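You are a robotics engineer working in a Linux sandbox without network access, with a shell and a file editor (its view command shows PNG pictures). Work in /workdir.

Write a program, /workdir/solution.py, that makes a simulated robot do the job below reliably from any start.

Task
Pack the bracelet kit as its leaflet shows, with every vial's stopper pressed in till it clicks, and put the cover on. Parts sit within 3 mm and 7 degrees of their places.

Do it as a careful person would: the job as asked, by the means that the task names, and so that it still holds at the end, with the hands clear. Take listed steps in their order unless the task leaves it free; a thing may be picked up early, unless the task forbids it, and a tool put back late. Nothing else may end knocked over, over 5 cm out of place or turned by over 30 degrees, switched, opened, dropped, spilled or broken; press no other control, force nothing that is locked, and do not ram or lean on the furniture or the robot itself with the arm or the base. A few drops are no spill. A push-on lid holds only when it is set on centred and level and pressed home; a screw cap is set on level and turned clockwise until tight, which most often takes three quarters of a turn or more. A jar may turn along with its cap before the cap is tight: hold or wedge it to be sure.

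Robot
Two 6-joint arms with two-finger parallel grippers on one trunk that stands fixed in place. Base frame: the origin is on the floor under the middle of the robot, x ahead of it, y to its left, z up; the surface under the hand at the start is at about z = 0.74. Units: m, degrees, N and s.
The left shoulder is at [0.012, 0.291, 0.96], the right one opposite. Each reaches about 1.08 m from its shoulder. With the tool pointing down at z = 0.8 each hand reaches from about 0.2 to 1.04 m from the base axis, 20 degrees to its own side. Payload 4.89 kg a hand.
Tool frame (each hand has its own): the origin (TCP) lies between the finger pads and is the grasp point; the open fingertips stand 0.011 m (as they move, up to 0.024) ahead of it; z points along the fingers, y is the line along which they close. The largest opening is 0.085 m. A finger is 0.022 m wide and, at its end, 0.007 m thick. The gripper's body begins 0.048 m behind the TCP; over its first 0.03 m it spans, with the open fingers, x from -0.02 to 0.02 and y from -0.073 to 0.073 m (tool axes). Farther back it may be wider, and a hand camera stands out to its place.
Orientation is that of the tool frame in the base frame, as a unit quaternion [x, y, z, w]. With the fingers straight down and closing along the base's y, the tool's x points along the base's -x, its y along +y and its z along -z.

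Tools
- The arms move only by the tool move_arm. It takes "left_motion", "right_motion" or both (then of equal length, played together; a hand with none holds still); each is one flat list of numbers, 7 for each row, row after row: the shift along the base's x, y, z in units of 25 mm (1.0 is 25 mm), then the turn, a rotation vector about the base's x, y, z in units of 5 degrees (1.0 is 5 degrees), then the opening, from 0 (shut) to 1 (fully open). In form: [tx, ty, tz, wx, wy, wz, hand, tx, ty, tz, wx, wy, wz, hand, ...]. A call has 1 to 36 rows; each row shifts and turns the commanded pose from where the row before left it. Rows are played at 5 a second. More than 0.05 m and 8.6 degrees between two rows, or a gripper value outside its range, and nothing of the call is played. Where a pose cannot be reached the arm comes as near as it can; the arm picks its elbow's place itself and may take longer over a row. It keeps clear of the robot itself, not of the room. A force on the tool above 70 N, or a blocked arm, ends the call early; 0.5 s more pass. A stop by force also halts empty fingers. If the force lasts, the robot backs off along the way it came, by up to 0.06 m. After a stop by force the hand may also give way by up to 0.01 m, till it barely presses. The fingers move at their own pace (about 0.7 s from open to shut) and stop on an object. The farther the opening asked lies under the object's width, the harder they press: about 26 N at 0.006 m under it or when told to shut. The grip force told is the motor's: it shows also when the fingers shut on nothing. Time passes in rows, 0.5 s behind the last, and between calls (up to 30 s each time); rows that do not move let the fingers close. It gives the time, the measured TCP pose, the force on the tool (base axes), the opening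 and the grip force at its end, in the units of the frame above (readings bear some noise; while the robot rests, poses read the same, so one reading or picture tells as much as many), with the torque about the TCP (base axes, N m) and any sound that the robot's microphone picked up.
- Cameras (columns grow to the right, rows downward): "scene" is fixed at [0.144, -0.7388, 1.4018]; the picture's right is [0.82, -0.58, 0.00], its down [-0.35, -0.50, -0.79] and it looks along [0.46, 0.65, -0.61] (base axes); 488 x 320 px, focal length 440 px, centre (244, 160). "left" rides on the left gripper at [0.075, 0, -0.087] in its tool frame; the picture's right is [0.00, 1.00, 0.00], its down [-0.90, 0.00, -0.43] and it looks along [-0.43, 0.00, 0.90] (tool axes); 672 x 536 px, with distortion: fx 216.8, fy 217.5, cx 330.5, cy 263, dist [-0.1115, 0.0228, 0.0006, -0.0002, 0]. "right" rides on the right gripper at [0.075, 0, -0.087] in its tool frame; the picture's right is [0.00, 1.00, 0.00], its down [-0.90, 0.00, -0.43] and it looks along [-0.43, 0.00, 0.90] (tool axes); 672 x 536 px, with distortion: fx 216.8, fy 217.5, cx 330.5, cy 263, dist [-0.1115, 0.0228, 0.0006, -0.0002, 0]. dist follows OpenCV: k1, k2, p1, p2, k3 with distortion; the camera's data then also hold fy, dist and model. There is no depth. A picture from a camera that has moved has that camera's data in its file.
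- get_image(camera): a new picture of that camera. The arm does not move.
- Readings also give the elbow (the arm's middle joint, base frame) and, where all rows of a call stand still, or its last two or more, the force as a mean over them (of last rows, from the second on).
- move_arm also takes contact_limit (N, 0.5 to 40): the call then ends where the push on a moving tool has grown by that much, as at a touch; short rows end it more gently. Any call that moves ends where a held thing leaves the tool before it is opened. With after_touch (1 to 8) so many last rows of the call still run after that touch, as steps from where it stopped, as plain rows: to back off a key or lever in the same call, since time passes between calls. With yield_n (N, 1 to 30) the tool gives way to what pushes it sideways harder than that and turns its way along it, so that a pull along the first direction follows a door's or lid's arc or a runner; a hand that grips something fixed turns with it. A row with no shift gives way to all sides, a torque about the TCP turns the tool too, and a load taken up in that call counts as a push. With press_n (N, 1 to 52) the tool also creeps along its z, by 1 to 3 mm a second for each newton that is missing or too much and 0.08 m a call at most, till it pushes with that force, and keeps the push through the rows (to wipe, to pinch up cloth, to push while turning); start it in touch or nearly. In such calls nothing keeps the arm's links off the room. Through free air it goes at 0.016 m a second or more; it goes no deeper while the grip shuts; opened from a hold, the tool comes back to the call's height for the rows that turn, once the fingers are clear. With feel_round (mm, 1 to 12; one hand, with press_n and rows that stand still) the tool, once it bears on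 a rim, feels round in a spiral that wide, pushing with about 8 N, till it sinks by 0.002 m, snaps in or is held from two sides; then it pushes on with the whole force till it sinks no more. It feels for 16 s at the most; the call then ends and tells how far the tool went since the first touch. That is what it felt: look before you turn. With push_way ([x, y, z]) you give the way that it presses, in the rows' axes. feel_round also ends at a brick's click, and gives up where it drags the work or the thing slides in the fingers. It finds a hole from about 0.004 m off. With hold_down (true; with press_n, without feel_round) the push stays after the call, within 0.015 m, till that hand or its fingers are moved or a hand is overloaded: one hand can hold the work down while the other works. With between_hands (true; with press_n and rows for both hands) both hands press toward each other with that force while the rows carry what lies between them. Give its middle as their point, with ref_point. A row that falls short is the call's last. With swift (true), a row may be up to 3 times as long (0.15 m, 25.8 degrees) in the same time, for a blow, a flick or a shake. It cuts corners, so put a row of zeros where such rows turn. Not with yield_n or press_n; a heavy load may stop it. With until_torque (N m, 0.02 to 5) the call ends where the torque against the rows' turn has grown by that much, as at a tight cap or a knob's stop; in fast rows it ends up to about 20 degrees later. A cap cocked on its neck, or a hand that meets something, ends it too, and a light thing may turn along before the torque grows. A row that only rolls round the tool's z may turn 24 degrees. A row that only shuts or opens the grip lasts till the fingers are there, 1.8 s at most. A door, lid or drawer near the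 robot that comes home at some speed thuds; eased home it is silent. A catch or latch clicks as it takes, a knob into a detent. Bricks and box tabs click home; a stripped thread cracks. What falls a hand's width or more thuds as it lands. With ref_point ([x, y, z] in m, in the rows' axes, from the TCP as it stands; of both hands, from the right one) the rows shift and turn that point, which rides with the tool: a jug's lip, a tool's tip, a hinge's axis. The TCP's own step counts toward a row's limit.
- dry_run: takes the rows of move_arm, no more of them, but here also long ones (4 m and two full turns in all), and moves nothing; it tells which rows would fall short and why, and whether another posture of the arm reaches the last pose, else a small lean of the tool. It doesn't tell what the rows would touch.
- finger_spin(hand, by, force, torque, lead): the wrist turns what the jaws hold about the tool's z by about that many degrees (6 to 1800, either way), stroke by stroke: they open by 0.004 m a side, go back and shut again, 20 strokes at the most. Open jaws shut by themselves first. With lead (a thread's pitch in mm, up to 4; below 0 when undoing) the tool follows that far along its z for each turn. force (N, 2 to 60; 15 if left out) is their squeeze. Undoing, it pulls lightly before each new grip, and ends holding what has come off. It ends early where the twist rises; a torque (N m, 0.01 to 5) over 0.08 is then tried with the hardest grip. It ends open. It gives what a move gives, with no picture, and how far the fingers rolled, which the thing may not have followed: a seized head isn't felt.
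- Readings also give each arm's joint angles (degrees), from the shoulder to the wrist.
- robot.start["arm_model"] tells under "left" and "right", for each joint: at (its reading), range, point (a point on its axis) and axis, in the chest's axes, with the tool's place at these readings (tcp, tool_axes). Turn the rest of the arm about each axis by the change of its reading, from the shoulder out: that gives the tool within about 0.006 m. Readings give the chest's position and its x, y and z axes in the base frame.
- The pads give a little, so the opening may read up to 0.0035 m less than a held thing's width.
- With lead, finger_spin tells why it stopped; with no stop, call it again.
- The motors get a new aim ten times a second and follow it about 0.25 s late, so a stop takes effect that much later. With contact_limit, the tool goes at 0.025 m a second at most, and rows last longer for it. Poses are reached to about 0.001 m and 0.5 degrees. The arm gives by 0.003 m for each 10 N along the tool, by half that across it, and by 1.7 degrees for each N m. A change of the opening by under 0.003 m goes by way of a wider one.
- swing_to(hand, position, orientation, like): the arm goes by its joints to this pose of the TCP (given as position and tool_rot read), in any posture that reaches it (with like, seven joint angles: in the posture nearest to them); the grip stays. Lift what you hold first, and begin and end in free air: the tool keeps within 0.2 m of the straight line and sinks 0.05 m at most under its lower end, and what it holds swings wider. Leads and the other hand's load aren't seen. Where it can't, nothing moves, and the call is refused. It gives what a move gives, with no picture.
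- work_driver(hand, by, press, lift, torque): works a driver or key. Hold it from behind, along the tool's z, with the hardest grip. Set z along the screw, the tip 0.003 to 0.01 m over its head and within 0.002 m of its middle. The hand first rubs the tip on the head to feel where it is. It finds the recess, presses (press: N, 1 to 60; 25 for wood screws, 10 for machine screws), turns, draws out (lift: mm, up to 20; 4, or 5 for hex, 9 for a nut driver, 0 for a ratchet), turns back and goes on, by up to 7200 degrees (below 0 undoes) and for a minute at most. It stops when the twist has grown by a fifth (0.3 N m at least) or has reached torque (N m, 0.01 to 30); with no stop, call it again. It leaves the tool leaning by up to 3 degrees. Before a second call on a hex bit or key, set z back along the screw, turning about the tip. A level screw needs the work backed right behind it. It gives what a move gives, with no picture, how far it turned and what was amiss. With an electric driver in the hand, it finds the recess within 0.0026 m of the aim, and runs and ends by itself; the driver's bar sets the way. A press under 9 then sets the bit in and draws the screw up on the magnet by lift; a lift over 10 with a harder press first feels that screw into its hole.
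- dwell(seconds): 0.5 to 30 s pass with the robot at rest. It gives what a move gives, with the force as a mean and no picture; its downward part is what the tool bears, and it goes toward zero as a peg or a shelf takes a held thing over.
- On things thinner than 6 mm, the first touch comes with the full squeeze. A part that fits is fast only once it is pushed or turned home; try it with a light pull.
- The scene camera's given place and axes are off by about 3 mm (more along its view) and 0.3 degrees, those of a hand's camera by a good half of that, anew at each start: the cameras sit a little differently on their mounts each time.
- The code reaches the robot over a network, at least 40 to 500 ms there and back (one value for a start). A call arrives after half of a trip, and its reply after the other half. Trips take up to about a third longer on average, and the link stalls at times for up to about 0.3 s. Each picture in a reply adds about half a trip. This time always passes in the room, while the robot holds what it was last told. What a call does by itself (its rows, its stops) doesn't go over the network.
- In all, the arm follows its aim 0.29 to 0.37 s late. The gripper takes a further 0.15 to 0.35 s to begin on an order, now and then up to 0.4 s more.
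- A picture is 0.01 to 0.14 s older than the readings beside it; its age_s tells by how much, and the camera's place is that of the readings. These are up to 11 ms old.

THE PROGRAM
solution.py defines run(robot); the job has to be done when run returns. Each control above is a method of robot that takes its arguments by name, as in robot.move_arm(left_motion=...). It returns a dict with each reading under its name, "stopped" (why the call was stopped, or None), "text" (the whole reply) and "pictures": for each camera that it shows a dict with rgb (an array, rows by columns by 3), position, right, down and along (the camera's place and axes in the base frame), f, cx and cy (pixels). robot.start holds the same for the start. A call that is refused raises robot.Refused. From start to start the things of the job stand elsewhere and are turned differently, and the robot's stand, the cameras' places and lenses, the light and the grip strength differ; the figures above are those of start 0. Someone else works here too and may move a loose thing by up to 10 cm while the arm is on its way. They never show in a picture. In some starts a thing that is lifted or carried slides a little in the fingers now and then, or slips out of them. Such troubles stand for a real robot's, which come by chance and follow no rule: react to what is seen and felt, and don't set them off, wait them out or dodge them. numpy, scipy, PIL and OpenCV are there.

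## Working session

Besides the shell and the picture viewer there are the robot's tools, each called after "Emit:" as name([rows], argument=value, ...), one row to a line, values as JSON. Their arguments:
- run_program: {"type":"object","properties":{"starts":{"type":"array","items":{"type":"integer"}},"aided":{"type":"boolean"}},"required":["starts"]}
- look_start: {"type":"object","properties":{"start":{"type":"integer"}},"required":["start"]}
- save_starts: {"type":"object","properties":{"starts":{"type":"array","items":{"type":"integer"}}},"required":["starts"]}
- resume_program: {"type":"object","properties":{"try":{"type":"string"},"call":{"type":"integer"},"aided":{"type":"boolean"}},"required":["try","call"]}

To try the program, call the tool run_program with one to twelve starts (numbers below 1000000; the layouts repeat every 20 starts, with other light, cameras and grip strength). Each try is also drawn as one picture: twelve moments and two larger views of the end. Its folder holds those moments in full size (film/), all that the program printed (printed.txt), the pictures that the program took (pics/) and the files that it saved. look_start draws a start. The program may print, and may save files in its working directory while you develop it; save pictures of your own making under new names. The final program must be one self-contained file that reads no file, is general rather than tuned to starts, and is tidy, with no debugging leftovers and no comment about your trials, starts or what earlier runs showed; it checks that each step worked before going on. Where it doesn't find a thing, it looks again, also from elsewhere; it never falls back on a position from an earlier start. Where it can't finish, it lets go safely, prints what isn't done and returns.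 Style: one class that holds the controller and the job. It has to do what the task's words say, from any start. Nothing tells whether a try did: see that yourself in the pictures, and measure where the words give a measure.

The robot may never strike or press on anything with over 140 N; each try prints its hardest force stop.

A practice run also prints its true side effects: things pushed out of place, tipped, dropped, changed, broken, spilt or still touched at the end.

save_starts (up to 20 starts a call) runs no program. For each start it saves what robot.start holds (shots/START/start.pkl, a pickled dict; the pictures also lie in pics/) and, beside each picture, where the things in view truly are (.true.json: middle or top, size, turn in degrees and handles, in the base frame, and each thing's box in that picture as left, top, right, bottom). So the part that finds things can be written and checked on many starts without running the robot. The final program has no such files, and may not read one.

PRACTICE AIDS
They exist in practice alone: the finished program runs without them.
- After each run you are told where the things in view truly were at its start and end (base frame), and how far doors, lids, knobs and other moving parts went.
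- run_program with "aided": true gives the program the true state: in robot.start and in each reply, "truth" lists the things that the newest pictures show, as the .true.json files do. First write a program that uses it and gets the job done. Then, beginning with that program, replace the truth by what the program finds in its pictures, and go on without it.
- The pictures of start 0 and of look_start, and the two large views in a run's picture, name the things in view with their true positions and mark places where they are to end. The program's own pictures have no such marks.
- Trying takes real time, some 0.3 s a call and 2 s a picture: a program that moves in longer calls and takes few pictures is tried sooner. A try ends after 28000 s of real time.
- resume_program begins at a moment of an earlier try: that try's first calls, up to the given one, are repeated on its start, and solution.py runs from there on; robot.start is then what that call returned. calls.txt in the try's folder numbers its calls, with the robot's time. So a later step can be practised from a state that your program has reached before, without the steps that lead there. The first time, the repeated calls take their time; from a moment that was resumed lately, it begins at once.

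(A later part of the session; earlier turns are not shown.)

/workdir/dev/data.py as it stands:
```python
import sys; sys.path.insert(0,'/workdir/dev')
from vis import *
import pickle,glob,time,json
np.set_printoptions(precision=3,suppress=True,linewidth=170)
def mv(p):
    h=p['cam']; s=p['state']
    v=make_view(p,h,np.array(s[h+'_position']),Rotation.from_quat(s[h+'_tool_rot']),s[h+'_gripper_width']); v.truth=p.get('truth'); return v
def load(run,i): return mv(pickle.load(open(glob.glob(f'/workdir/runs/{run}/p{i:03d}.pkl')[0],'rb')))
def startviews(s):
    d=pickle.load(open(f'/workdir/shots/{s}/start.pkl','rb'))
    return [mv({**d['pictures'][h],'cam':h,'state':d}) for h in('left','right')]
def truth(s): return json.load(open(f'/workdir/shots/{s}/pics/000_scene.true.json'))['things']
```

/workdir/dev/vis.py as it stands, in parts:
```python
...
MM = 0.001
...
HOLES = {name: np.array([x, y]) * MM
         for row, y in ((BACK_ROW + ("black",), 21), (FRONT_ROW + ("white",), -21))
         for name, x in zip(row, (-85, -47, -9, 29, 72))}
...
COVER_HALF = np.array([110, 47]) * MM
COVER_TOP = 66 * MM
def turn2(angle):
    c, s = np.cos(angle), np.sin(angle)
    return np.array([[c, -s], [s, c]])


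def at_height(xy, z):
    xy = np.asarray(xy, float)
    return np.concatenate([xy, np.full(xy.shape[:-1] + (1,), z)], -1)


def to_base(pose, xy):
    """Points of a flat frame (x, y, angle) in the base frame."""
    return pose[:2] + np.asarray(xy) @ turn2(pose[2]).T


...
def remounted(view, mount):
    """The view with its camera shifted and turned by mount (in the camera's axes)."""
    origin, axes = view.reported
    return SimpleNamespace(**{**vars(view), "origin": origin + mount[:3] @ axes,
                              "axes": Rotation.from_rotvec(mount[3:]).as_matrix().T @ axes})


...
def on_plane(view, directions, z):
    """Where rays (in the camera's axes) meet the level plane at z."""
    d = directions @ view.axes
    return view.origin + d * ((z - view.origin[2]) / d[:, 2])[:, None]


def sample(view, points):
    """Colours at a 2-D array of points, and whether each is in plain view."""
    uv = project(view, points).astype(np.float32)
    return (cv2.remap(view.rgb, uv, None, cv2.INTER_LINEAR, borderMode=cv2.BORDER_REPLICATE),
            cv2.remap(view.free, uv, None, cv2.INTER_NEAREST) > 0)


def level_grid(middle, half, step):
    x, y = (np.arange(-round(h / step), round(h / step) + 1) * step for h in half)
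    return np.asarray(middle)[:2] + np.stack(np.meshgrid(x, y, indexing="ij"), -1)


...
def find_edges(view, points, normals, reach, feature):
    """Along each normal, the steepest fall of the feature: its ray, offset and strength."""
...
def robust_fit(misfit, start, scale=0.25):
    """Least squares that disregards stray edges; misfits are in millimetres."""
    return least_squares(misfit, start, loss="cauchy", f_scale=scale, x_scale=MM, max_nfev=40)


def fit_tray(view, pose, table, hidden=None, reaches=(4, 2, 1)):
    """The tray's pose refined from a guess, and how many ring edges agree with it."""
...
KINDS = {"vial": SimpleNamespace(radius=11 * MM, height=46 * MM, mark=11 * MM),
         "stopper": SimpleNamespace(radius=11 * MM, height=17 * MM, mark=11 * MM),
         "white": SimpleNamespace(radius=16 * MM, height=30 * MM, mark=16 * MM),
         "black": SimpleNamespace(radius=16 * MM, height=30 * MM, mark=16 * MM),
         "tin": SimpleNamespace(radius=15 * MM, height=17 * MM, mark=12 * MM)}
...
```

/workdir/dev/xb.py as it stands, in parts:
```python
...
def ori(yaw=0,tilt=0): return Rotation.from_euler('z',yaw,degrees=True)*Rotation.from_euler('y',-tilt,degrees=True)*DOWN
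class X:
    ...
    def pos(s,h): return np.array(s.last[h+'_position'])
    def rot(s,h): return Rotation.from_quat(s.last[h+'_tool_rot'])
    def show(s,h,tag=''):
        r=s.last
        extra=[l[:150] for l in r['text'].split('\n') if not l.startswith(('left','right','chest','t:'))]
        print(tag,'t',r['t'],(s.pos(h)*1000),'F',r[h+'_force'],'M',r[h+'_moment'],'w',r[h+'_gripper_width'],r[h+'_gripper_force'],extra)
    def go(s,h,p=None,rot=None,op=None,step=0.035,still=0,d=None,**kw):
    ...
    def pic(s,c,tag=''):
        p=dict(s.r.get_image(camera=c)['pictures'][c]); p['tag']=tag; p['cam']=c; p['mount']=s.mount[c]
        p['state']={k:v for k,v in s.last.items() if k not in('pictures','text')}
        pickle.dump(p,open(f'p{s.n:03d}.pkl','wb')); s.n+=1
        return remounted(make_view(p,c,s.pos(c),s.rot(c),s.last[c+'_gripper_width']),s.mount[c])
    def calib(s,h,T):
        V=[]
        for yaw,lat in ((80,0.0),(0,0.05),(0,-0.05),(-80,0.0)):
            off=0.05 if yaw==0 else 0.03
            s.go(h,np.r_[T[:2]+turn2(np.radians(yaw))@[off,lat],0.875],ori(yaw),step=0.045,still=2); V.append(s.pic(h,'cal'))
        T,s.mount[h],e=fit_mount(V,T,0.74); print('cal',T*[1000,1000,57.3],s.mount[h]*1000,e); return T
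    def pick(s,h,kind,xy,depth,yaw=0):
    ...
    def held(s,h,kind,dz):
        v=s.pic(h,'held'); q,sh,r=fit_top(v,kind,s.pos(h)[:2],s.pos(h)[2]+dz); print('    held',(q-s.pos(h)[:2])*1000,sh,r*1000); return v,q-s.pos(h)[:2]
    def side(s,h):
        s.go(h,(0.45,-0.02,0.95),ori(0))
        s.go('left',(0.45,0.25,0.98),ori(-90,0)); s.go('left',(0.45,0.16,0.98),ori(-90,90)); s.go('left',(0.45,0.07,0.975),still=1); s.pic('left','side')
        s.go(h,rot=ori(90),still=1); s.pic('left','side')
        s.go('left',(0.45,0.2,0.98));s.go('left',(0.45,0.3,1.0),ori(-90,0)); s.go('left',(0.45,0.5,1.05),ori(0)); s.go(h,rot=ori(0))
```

View /workdir/v/m1.png

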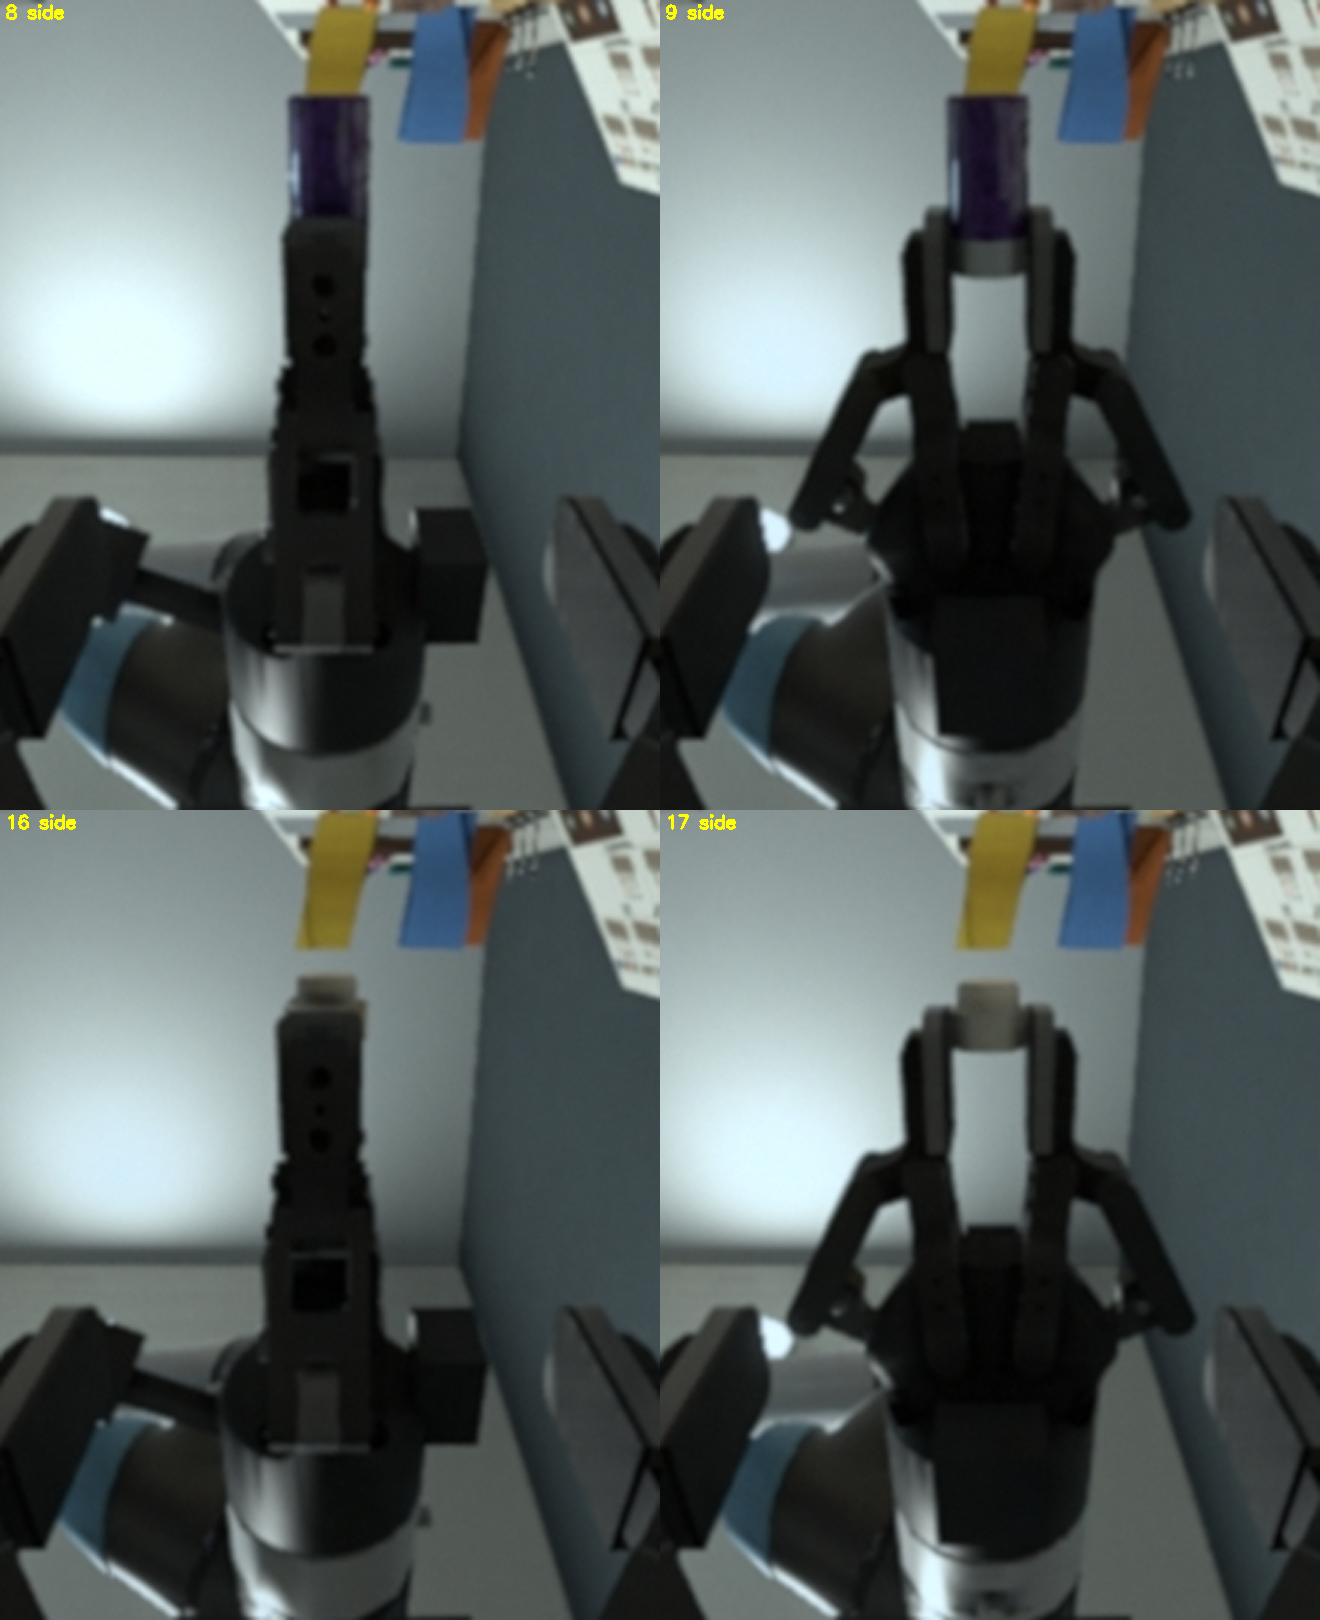

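View /workdir/v/m.png

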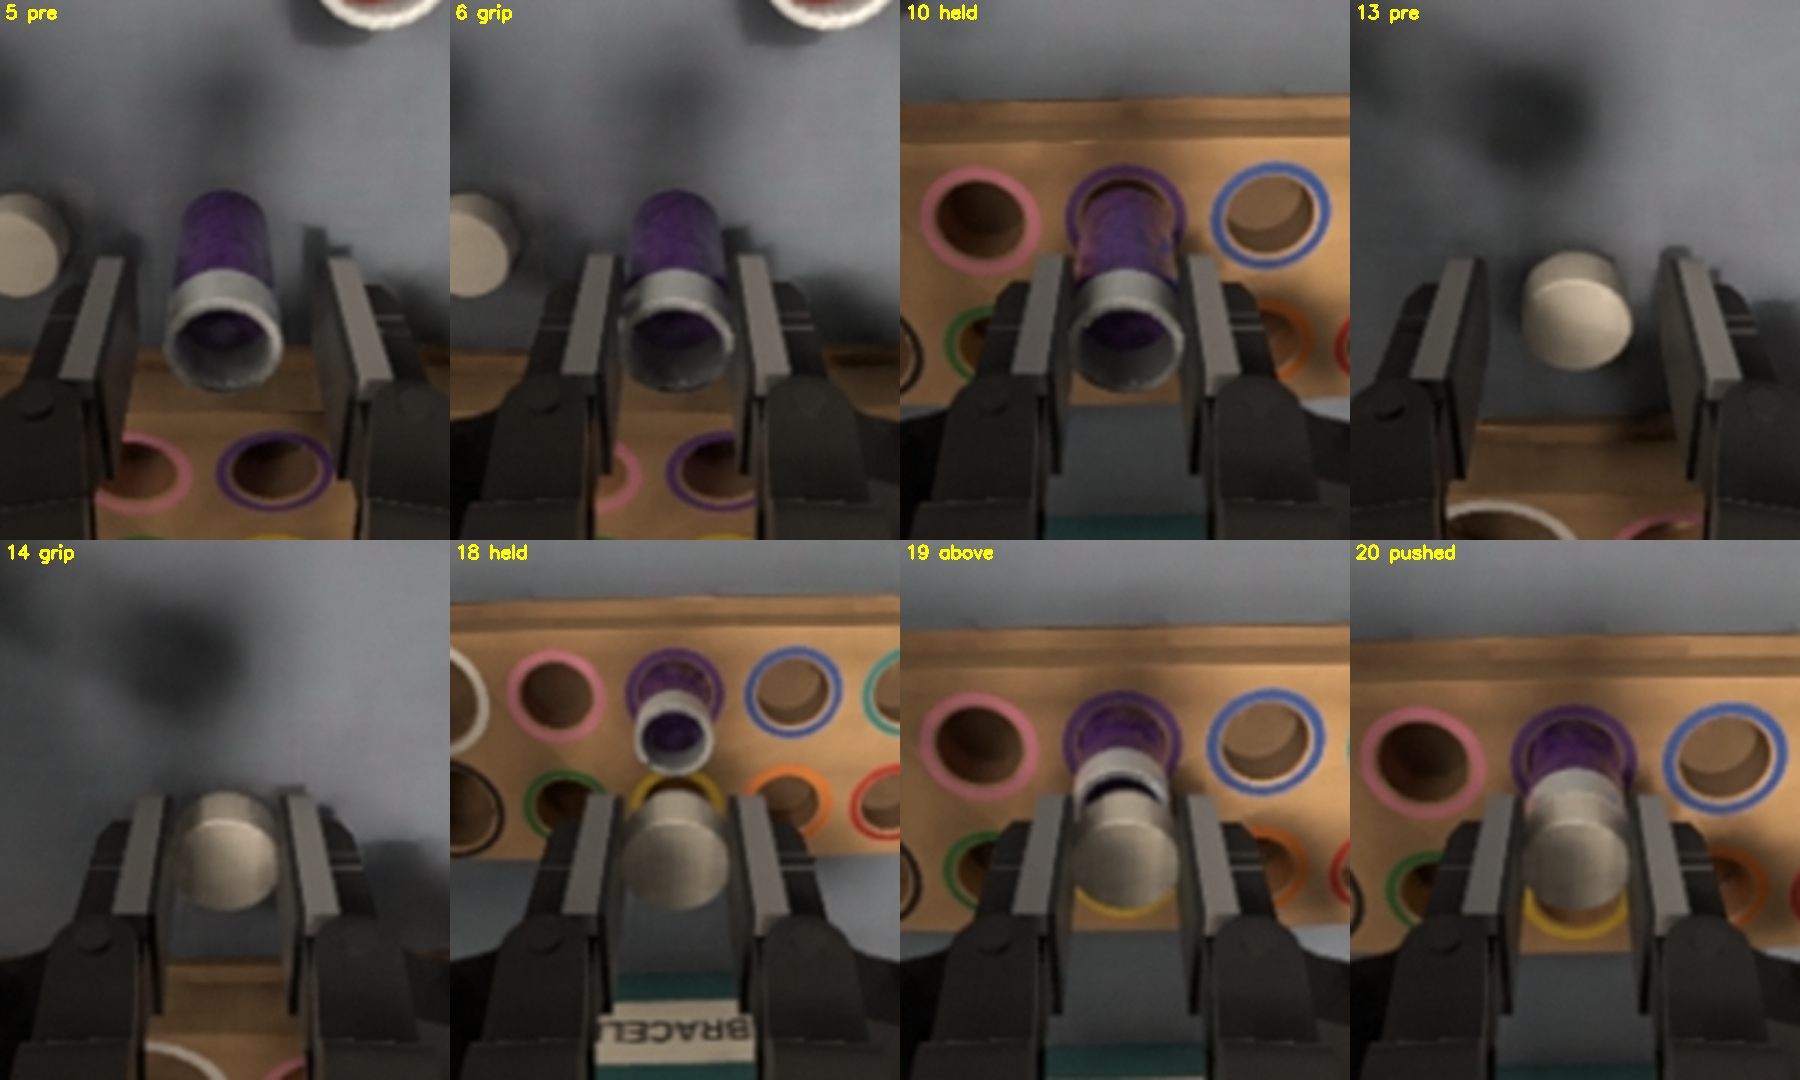

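```bash
cd /workdir
cat >> dev/vis.py <<'EOF'


def tealness(rgb):
    """About 1 on the cover, in light or shade, and about 0 elsewhere."""
    red, green, blue = np.moveaxis(rgb, -1, 0)
    return (np.minimum(green, 1.15 * blue) - red) / (green + red + 20) / 0.35


def spot_cover(view, table, middle, half):
    """The best match of the cover's top in a region: its pose and its score (up to 1)."""
    step = 3 * MM
    grid = level_grid(middle, np.add(half, 0.135), step)
    rgb, seen = sample(view, at_height(grid, table + COVER_TOP))
    image = np.float32((np.clip(tealness(rgb) * 2.5 - 0.5, 0, 1) * 2 - 1) * seen)
    best = (None, 0.0)
    for angle in np.radians(np.arange(0, 180, 4)):
        xy = level_grid((0, 0), (0.135, 0.135), step) @ turn2(angle)
        inside = (np.abs(xy) < COVER_HALF).all(-1)
        around = (np.abs(xy) < COVER_HALF + 0.015).all(-1) & ~inside
        pattern = np.float32(0.7 * inside / inside.sum() - 0.3 * around / around.sum())
        score = cv2.matchTemplate(image, pattern, cv2.TM_CCORR)
        i, j = np.unravel_index(score.argmax(), score.shape)
        if score[i, j] > best[1]:
            best = (np.array([*grid[i + len(xy) // 2, j + len(xy) // 2], angle]), score[i, j])
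    return best


def fit_cover(view, pose, foot, reaches=(16, 8, 3, 1.5)):
    """The cover's pose refined on its outline, and the share of each side that agrees."""
    shares = np.zeros(4)
    for reach in reaches:
        camera = (view.origin[:2] - pose[:2]) @ turn2(pose[2])
        sides = []
        for axis, sign in ((0, 1), (0, -1), (1, 1), (1, -1)):
            xy = np.zeros((40, 2))
            xy[:, axis] = sign * COVER_HALF[axis]
            xy[:, 1 - axis] = np.linspace(-0.95, 0.95, 40) * COVER_HALF[1 - axis]
            z = foot + (0 if sign * camera[axis] > COVER_HALF[axis] else COVER_TOP)
            out = np.tile(at_height(sign * turn2(pose[2])[:, axis], 0), (40, 1))
            directions, _, strength = find_edges(view, at_height(to_base(pose, xy), z), out, reach * MM,
                                                 lambda c: np.minimum(tealness(c), 0.9))
            sides.append((axis, sign, on_plane(view, directions, z)[strength > 0.06, :2]))

        def misfits(p):
            return [(sign * ((points - p[:2]) @ turn2(p[2]))[:, axis] - COVER_HALF[axis]) / MM
                    for axis, sign, points in sides]

        if sum(len(side[2]) for side in sides) < 20:
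            return pose, np.zeros(4)
        pose = robust_fit(lambda p: np.concatenate(misfits(p) + [(p - pose) * 10]), pose, reach / 4).x
        shares = np.array([(np.abs(m) < 0.9).sum() / 40 for m in misfits(pose)])
    return pose, shares
EOF
cd dev; cat > t5.py <<'EOF'
from data import *
M=pickle.load(open('mounts.pkl','rb'))
for s in range(10):
    t=[t for t in truth(s) if 'cover' in t['name']][0]; o=''
    for i in (1,2,9,10):
        v=remounted(load(f'005_start{s}',i),M[s,'left' if i<8 else 'right'])
        p,sc=spot_cover(v,0.74,M[s,'tray'][:2],(0.3,0.4)); q,sh=fit_cover(v,p,0.74)
        o+=' | %.2f %s %.1f %s'%(sc,((q[:2]-t['centre'][:2])*1000).round(1),(np.degrees(q[2])-t['yaw']+90)%180-90,(sh*10).astype(int))
    print(s,o)
EOF
python3 t5.py
cat > e5.py <<'EOF'
def run(robot):
    b=X(robot); h='right'
    b.go('left',(0.45,0.5,1.05))
    b.go(h,(0.55,-0.1,0.98))
    T=b.calib(h,np.array([0.523,-0.07,np.radians(-89)]))
    def probe(aimxy,z0,depth,offs,lim=3):
        for o in offs:
            b.go(h,np.r_[aimxy+np.array(o)*MM,z0+0.003],still=2); e=(b.pos(h)[:2]-aimxy)*1000
            b.go(h,d=(0,0,-depth-0.003),step=0.003,contact_limit=lim); print('probe',o,e,(b.pos(h)[:2]-aimxy)*1000,'sank %.1f'%((z0-b.pos(h)[2])*1000),b.last[h+'_force'])
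            b.go(h,np.r_[b.aim[h][:2],z0+0.003])
    def place(kind,name,dz,yaw,offs):
        nonlocal T
        H=KINDS[kind].height; hole=to_base(T,HOLES[name])
        b.go(h,np.r_[hole,0.9],ori(yaw)); b.go(h,np.r_[hole,0.76+H-dz+0.045],still=2)
        v,off=b.held(h,kind,dz); T,n=fit_tray(v,T,0.74); print(T*[1000,1000,57.3],n); hole=to_base(T,HOLES[name])
        z0=0.76+H-dz
        probe(hole,z0,0.003,offs)
        b.go(h,np.r_[hole+[0.0015,0.001],z0+0.001]); b.go(h,still=10,press_n=8,feel_round=3); b.show(h,'feel %s %.1f'%((b.pos(h)[:2]-hole)*1000,(z0-b.pos(h)[2])*1000)); print(b.last['text'].split('\n')[0],b.rot(h).as_quat()*1000)
        b.go(h,op=2*KINDS[kind].radius+0.005,still=3); b.go(h,d=(0,0,0.06),still=1); v=b.pic(h,'placed'); T,n=fit_tray(v,T,0.74); print(T*[1000,1000,57.3],n)
    O=[(0,0),(0.7,0),(1.2,0),(1.8,0),(-0.7,0),(-1.2,0),(-1.8,0),(0,1),(0,-1)]
    dz=b.pick(h,'vial',np.array([0.438,-0.075]),0.016); place('vial','purple',dz,0,O)
    dz=b.pick(h,'black',np.array([0.7,-0.25]),0.011); b.side(h); place('black','black',dz,0,O)
    b.go(h,(0.6,-0.08,0.95),op=0.085); b.go(h,(0.74,-0.081,0.95),still=2); v=b.pic(h,'cover'); C,sc=spot_cover(v,0.74,(0.69,-0.08),(0.15,0.15)); C,sh=fit_cover(v,C,0.74); print(C,sh)
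    yaw=(np.degrees(C[2])+180)%180-90
    b.go(h,np.r_[C[:2],0.89],ori(yaw),op=0.04,still=2); v=b.pic(h,'cover'); C,sh=fit_cover(v,C,0.74); print(C*1000,sh)
    b.go(h,np.r_[C[:2],0.806+0.024+0.003],step=0.005,contact_limit=4,still=2); b.pic(h,'pre'); b.go(h,op=0); b.show(h,'grip'); dz=0.74-b.pos(h)[2]
    v=b.pic(h,'grip'); C,sh=fit_cover(v,C,0.74); print(C*1000,sh)
    b.go(h,d=(0,0,0.085),still=5); b.show(h,'lift'); v=b.pic(h,'lift'); C,sh=fit_cover(v,C,b.pos(h)[2]+dz); print(C*1000,sh)
    b.go(h,np.r_[T[:2]+[0.09,0],b.aim[h][2]],ori(np.degrees(T[2])+90),still=2); v=b.pic(h,'near'); T,n=fit_tray(v,T,0.74); print(T*[1000,1000,57.3],n)
    b.go(h,np.r_[T[:2],b.aim[h][2]]); z0=0.76-dz; b.go(h,np.r_[T[:2],z0+0.005],still=2); v=b.pic(h,'over'); C,sh=fit_cover(v,np.r_[b.pos(h)[:2],T[2]],b.pos(h)[2]+dz); print((C-np.r_[b.pos(h)[:2],T[2]])*1000,sh)
    probe(T[:2],z0,0.004,[(0,0),(1,0),(2,0),(3,0),(-1,0),(-2,0),(-3,0),(0,1),(0,2),(0,-1),(0,-2)])
    b.go(h,np.r_[T[:2],z0+0.003],still=1); b.go(h,d=(0,0,-0.025),step=0.003,contact_limit=5); b.show(h,'foot %.4f'%(b.pos(h)[2]+dz))
    b.go(h,still=8,press_n=15); b.show(h,'foot %.4f'%(b.pos(h)[2]+dz))
    b.go(h,op=0.04,still=3); b.go(h,d=(0,0,0.08),still=1); b.pic(h,'end')
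    b.go(h,(0.62,-0.07,0.9),ori(-90)); b.go(h,(0.56,-0.07,0.87),ori(-175),still=1); b.pic(h,'back')
EOF
cd ..; cat dev/vis.py dev/xb.py dev/e5.py > solution.py
```

```text
0  | 0.81 [-2.  -2.1] 0.1 [9 0 0 9] | 0.86 [-1.9 -0.5] 0.2 [9 2 0 8] | 0.70 [-3.5  1.6] 0.2 [0 8 0 9] | 0.76 [-3.7 -2. ] 0.1 [9 0 0 8]
1  | 0.76 [ 1.1 -1.7] 0.2 [7 0 9 6] | 0.88 [0.7 0.7] 0.1 [10  2  8  8] | 0.80 [0.5 2.4] 0.0 [ 0 10 10  8] | 0.88 [0.5 1. ] 0.1 [ 1 10 10  9]
2  | 0.77 [-0.6 -2.8] -0.3 [10  0  9  6] | 0.85 [-0.6 -0.8] -0.4 [10  1 10  8] | 0.79 [-0.1  1.5] -1.3 [0 9 6 8] | 0.87 [-1.1  0.6] -0.6 [ 0 10  6  8]
3  | 0.79 [-1.8  3.6] -0.3 [0 9 0 9] | 0.86 [-1.5 -0.7] -0.2 [ 9  0  0 10] | 0.78 [-2.5 -4.3] 0.3 [ 9  0  0 10] | 0.86 [-2.2 -0.2] 0.2 [0 9 0 9]
4  | 0.82 [-1.1 -2.2] -0.4 [10  0  0 10] | 0.88 [-1.5 -1.9] -0.3 [10  0  0  8] | 0.77 [-3.5  0.9] -0.1 [2 9 0 9] | 0.88 [-2.9 -2.9] -0.1 [ 9  0  0 10]
5  | 0.79 [ 2.9 -1.3] 2.6 [6 0 3 0] | 0.89 [-2.   2.6] 0.4 [ 6  9  0 10] | 0.82 [-1.5  2.8] 0.7 [ 0 10  0 10] | 0.88 [-1.5  2.6] 0.3 [0 9 0 9]
6  | 0.68 [-1.6 -2.4] 0.5 [9 0 0 9] | 0.74 [-2.2  2.3] 0.6 [ 0 10  0  8] | 0.77 [-2.9  1.5] 0.3 [0 9 0 9] | 0.82 [-3.   0.6] 0.5 [ 0 10  0  8]
7  | 0.78 [-0.9 39.8] 1.7 [0 0 4 1] | 0.89 [-1.8 -1.1] 0.1 [10  0  0 10] | 0.80 [12.4 51.3] 1.0 [0 9 0 8] | 0.87 [14.  50.3] 1.5 [ 0 10  2  8]
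8  | 0.85 [ 4.3 -2.3] -0.9 [9 0 5 2] | 0.88 [ 3.8 -2.2] -1.3 [9 0 4 2] | 0.77 [  5.4 -52.8] 0.1 [ 0  1  0 10] | 0.87 [5.2 1.2] 0.2 [0 9 0 9]
9  | 0.80 [-0.9  4.3] 0.6 [0 9 0 8] | 0.89 [4.4 0.2] 2.4 [3 2 4 0] | 0.79 [1.9 0.9] 0.4 [ 0 10  9  5] | 0.88 [ 1.5 -0.3] 0.5 [ 0 10  5  8]
```

Emit:
run_program(starts=[0])

```text
start 0: the program ran to its end; ended at 255 s after 185 calls; force stops 0; side effects: none; picture: runs/008_start0/film.png
truly, at the start (base frame, m): kit tray middle [0.523, -0.07, 0.75], turned -89.0 degrees; red bead vial middle [0.369, -0.052, 0.763], turned -140.0 degrees; orange bead vial middle [0.552, 0.197, 0.763], turned -167.0 degrees; yellow bead vial middle [0.376, -0.179, 0.763], turned -153.0 degrees; green bead vial middle [0.604, 0.082, 0.763], turned 67.0 degrees; teal bead vial middle [0.596, 0.148, 0.763], turned -73.0 degrees; blue bead vial middle [0.584, -0.315, 0.763], turned -36.0 degrees; purple bead vial middle [0.438, -0.075, 0.763], turned -121.0 degrees; pink bead vial middle [0.506, -0.275, 0.763], turned 16.0 degrees; black elastic reel middle [0.7, -0.25, 0.755], turned 8.0 degrees; white elastic reel middle [0.404, 0.212, 0.755], turned 29.0 degrees; clasp tin middle [0.668, 0.198, 0.748], turned 27.0 degrees; kit cover middle [0.691, -0.081, 0.783], turned -88.0 degrees; vial stopper middle [0.532, 0.139, 0.748], turned -62.0 degrees; vial stopper middle [0.433, 0.019, 0.748], turned -146.0 degrees; vial stopper middle [0.37, 0.099, 0.748], turned 121.0 degrees
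truly, at the end (base frame, m): kit tray middle [0.532, -0.07, 0.75], turned -91.0 degrees; red bead vial middle [0.369, -0.052, 0.763], turned -140.0 degrees; orange bead vial middle [0.552, 0.197, 0.763], turned -167.0 degrees; yellow bead vial middle [0.376, -0.179, 0.763], turned -153.0 degrees; green bead vial middle [0.604, 0.082, 0.763], turned 67.0 degrees; teal bead vial middle [0.596, 0.148, 0.763], turned -73.0 degrees; blue bead vial middle [0.584, -0.315, 0.763], turned -36.0 degrees; purple bead vial middle [0.511, -0.061, 0.768], turned -124.0 degrees; pink bead vial middle [0.506, -0.275, 0.763], turned 16.0 degrees; black elastic reel middle [0.608, -0.259, 0.755], turned -9.0 degrees; white elastic reel middle [0.404, 0.212, 0.755], turned 29.0 degrees; clasp tin middle [0.668, 0.198, 0.748], turned 27.0 degrees; kit cover middle [0.519, -0.07, 0.794], turned -91.0 degrees; vial stopper middle [0.532, 0.139, 0.748], turned -62.0 degrees; vial stopper middle [0.433, 0.019, 0.748], turned -146.0 degrees; vial stopper middle [0.37, 0.099, 0.748], turned 121.0 degrees
] w 0.0002 21.0 []
    lift [0. 0.] 0.0 16.0
    held [0. 0.] 0.0 16.0
[521.5  -68.61 -88.69] 271
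probe (0, 0) [-0.24 -0.49] [-0.34 -0.49] sank 3.0 [-0.7, 1.5, 0.1]
probe (0.7, 0) [ 1.06 -0.29] [ 0.06 -0.09] sank 2.9 [-0.4, 0.0, -0.1]
probe (1.2, 0) [ 0.96 -0.19] [ 1.16 -0.19] sank 2.4 [0.4, -0.6, 0.3]
probe (1.8, 0) [2.56 0.01] [1.46 0.51] sank 2.9 [0.1, -0.1, -0.1]
probe (-0.7, 0) [-0.54 -0.49] [-0.94  0.51] sank 2.8 [0.2, 0.2, 0.1]
probe (-1.2, 0) [-1.24  0.51] [-1.74  0.61] sank 2.8 [0.8, 0.1, 0.3]
probe (-1.8, 0) [-2.54 -0.19] [-2.24 -0.29] sank 3.2 [-0.3, -0.5, -0.8]
probe (0, 1) [-0.44  0.81] [-0.54  0.81] sank 3.6 [-0.5, -1.0, -0.5]
probe (0, -1) [-0.04 -0.99] [ 0.06 -0.69] sank 3.1 [0.0, 0.2, 0.5]
feel [ 1.86 -2.89] 34.1 t 178.9 [ 546.  -143.   768.6] F [3.7, 0.9, 7.5] M [-0.03, -0.02, 0.04] w 0.0002 16.4 ['the right tool went since the first touch: [0.0, -0.0033, 0.0]']
t: 178.9 [ 10.   999.94   2.     3.  ]
[524.6  -69.99 -91.03] 271
[ 0.69 -0.08  1.61] [1.  0.  1.  0.7]
[ 699.04  -81.94 1609.22] [0.85 0.   0.72 0.  ]
grip t 193.6 [697.3 -81.1 830.2] F [-0.1, -0.2, 2.1] M [-0.22, -0.01, -0.14] w 0.0216 25.7 []
[ 699.1   -82.6  1609.95] [0.88 0.   0.78 0.  ]
lift t 195.9 [696.2 -82.1 914.9] F [0.5, -0.3, -0.5] M [0.04, 0.03, -0.01] w 0.0216 26.1 []
[ 697.99  -79.37 1612.69] [0.05 0.8  0.78 0.  ]
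[523.93 -70.49 -91.13] 261
[ 1.82 -1.74  3.53] [0.03 0.9  0.   0.78]
probe (0, 0) [-3.03  0.79] [-2.23 -0.01] sank 0.6 [-0.3, -0.2, -1.2]
probe (1, 0) [-1.03  0.29] [-0.93  0.39] sank 1.1 [0.1, 0.6, -0.1]
probe (2, 0) [-0.43 -0.11] [0.07 0.39] sank 1.6 [0.3, 1.1, -0.9]
probe (3, 0) [1.57 0.59] [ 1.37 -0.61] sank 2.3 [-0.2, -0.2, -0.7]
probe (-1, 0) [-1.83 -0.11] [-3.43 -0.31] sank 2.7 [-0.5, 0.7, -0.1]
probe (-2, 0) [-4.63 -0.41] [-4.13  0.39] sank 3.1 [-0.2, 0.0, -1.0]
probe (-3, 0) [-4.43  0.49] [-4.73  0.49] sank 3.6 [-0.2, -0.1, -0.4]
probe (0, 1) [-1.63  1.79] [-1.93  0.99] sank 3.0 [-0.6, 0.0, 1.0]
probe (0, 2) [-1.53  1.89] [-1.53  1.79] sank -0.8 [-0.2, -0.1, -0.7]
probe (0, -1) [-1.03 -1.31] [-0.83 -1.21] sank -1.8 [0.0, 0.1, -0.7]
probe (0, -2) [-1.83 -2.11] [-2.03 -2.01] sank -0.5 [0.4, 0.2, -0.2]
foot 0.7569 t 242.4 [521.5 -70.8 847.1] F [-0.5, -0.2, 0.1] M [-0.01, 0.02, 0.02] w 0.0216 25.9 ["stopped in row 4 (right hand): the force on the tool changed by as much as was asked; the commanded pose now lies on the row's line, as far along as t"]
foot 0.7523 t 245.0 [521.2 -70.5 842.5] F [-5.6, -1.8, 12.3] M [-0.01, -0.21, -0.01] w 0.0216 25.8 []
```

```bash
cd /workdir; head -42 runs/008_start0/printed.txt | cut -c1-330 | grep -v settle
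```

```text
cal [521.76 -69.28 -88.73] [ 0.47 -0.84 -0.75  1.45  1.48 -4.24] 0.2988300407604843
vial hover 0.6779544694762523 [436.59 -74.3 ] 0.8958333333333334 11.078029598923417
pre t 35.0 [436.9 -74.  794.1] F [0.5, -0.2, 0.4] M [0.03, -0.01, 0.01] w 0.036 0.0 []
   pre [436.75 -74.27] 0.75 11.062134278345688
grip t 36.6 [436.2 -74.7 794.3] F [0.2, -0.2, -0.4] M [-0.02, -0.01, -0.03] w 0.0214 26.0 []
    grip [-0.06  1.07] 0.2916666666666667 10.639725471936135
lift t 38.4 [435.8 -74.9 898.8] F [0.3, -0.5, -0.2] M [0.0, 0.04, 0.03] w 0.0214 25.9 []
    lift [0.72 0.75] 0.1875 10.954054919722555
    held [0.44 0.25] 0.2916666666666667 11.311211715891629
[521.96 -69.43 -88.56] 186
probe (0, 0) [-1.04 -2.13] [-0.44  0.27] sank 3.5 [0.0, 0.2, 0.1]
probe (0.7, 0) [0.66 0.47] [0.56 0.47] sank 0.4 [0.0, 0.7, -0.9]
probe (1.2, 0) [ 1.36 -0.23] [1.16 0.07] sank 0.3 [-0.4, 0.1, 0.4]
probe (1.8, 0) [ 1.16 -0.03] [0.96 0.07] sank 0.6 [-0.6, -0.1, -0.7]
probe (-0.7, 0) [-0.44 -0.23] [-0.84  0.27] sank 2.6 [-1.0, -0.6, -0.1]
probe (-1.2, 0) [-1.04  0.57] [-1.44 -0.33] sank 3.0 [0.1, 0.5, -0.7]
probe (-1.8, 0) [-1.34 -0.03] [-1.94 -0.03] sank 1.1 [0.5, 0.1, 0.1]
probe (0, 1) [-0.54  0.37] [-0.34  0.37] sank 2.2 [0.7, -0.4, -0.5]
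probe (0, -1) [-0.44 -1.33] [ 0.06 -0.93] sank 2.8 [0.0, 0.2, 0.5]
feel [-0.74  0.67] 15.1 t 78.4 [500.  -60.3 799.2] F [0.0, -0.9, 1.7] M [0.01, 0.02, 0.0] w 0.0214 25.7 ['the right tool went since the first touch: [-0.0017, -0.0002, -0.0148]', 'stopped in row 11 (right hand): it sank and bears again, or is held from two sides; the commanded pose is now the measured one']
t: 78.4 [   1. 1000.   -1.   -1.]
[521.91 -68.91 -88.62] 174
black hover 0.5715959436307548 [ 698.34 -249.14] 0.7916666666666666 15.788478958693224
pre t 96.0 [ 697.4 -249.1  782.8] F [0.2, -0.1, -1.6] M [-0.01, -0.03, 0.01] w 0.0458 0.1 []
   pre [ 699.71 -249.18] 0.1875 16.210539540330128
grip t 97.6 [ 697.4 -249.2  782.7] F [-0.7, -0.4, 0.0] M [-0.02, -0.02, -0.01] w 0.0002 21.2 []
    grip [0. 0.] 0.0 16.0
lift t 99.4 [ 696.9 -248.9  900.4] F [0.0, 0.1, -0.2] M [-0.02, 0.01, 0.02] w 0.0002 21.0 []
    lift [0. 0.] 0.0 16.0
    held [0. 0.] 0.0 16.0
[521.5  -68.61 -88.69] 271
probe (0, 0) [-0.24 -0.49] [-0.34 -0.49] sank 3.0 [-0.7, 1.5, 0.1]
probe (0.7, 0) [ 1.06 -0.29] [ 0.06 -0.09] sank 2.9 [-0.4, 0.0, -0.1]
probe (1.2, 0) [ 0.96 -0.19] [ 1.16 -0.19] sank 2.4 [0.4, -0.6, 0.3]
probe (1.8, 0) [2.56 0.01] [1.46 0.51] sank 2.9 [0.1, -0.1, -0.1]
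probe (-0.7, 0) [-0.54 -0.49] [-0.94  0.51] sank 2.8 [0.2, 0.2, 0.1]
probe (-1.2, 0) [-1.24  0.51] [-1.74  0.61] sank 2.8 [0.8, 0.1, 0.3]
probe (-1.8, 0) [-2.54 -0.19] [-2.24 -0.29] sank 3.2 [-0.3, -0.5, -0.8]
probe (0, 1) [-0.44  0.81] [-0.54  0.81] sank 3.6 [-0.5, -1.0, -0.5]
probe (0, -1) [-0.04 -0.99] [ 0.06 -0.69] sank 3.1 [0.0, 0.2, 0.5]
```

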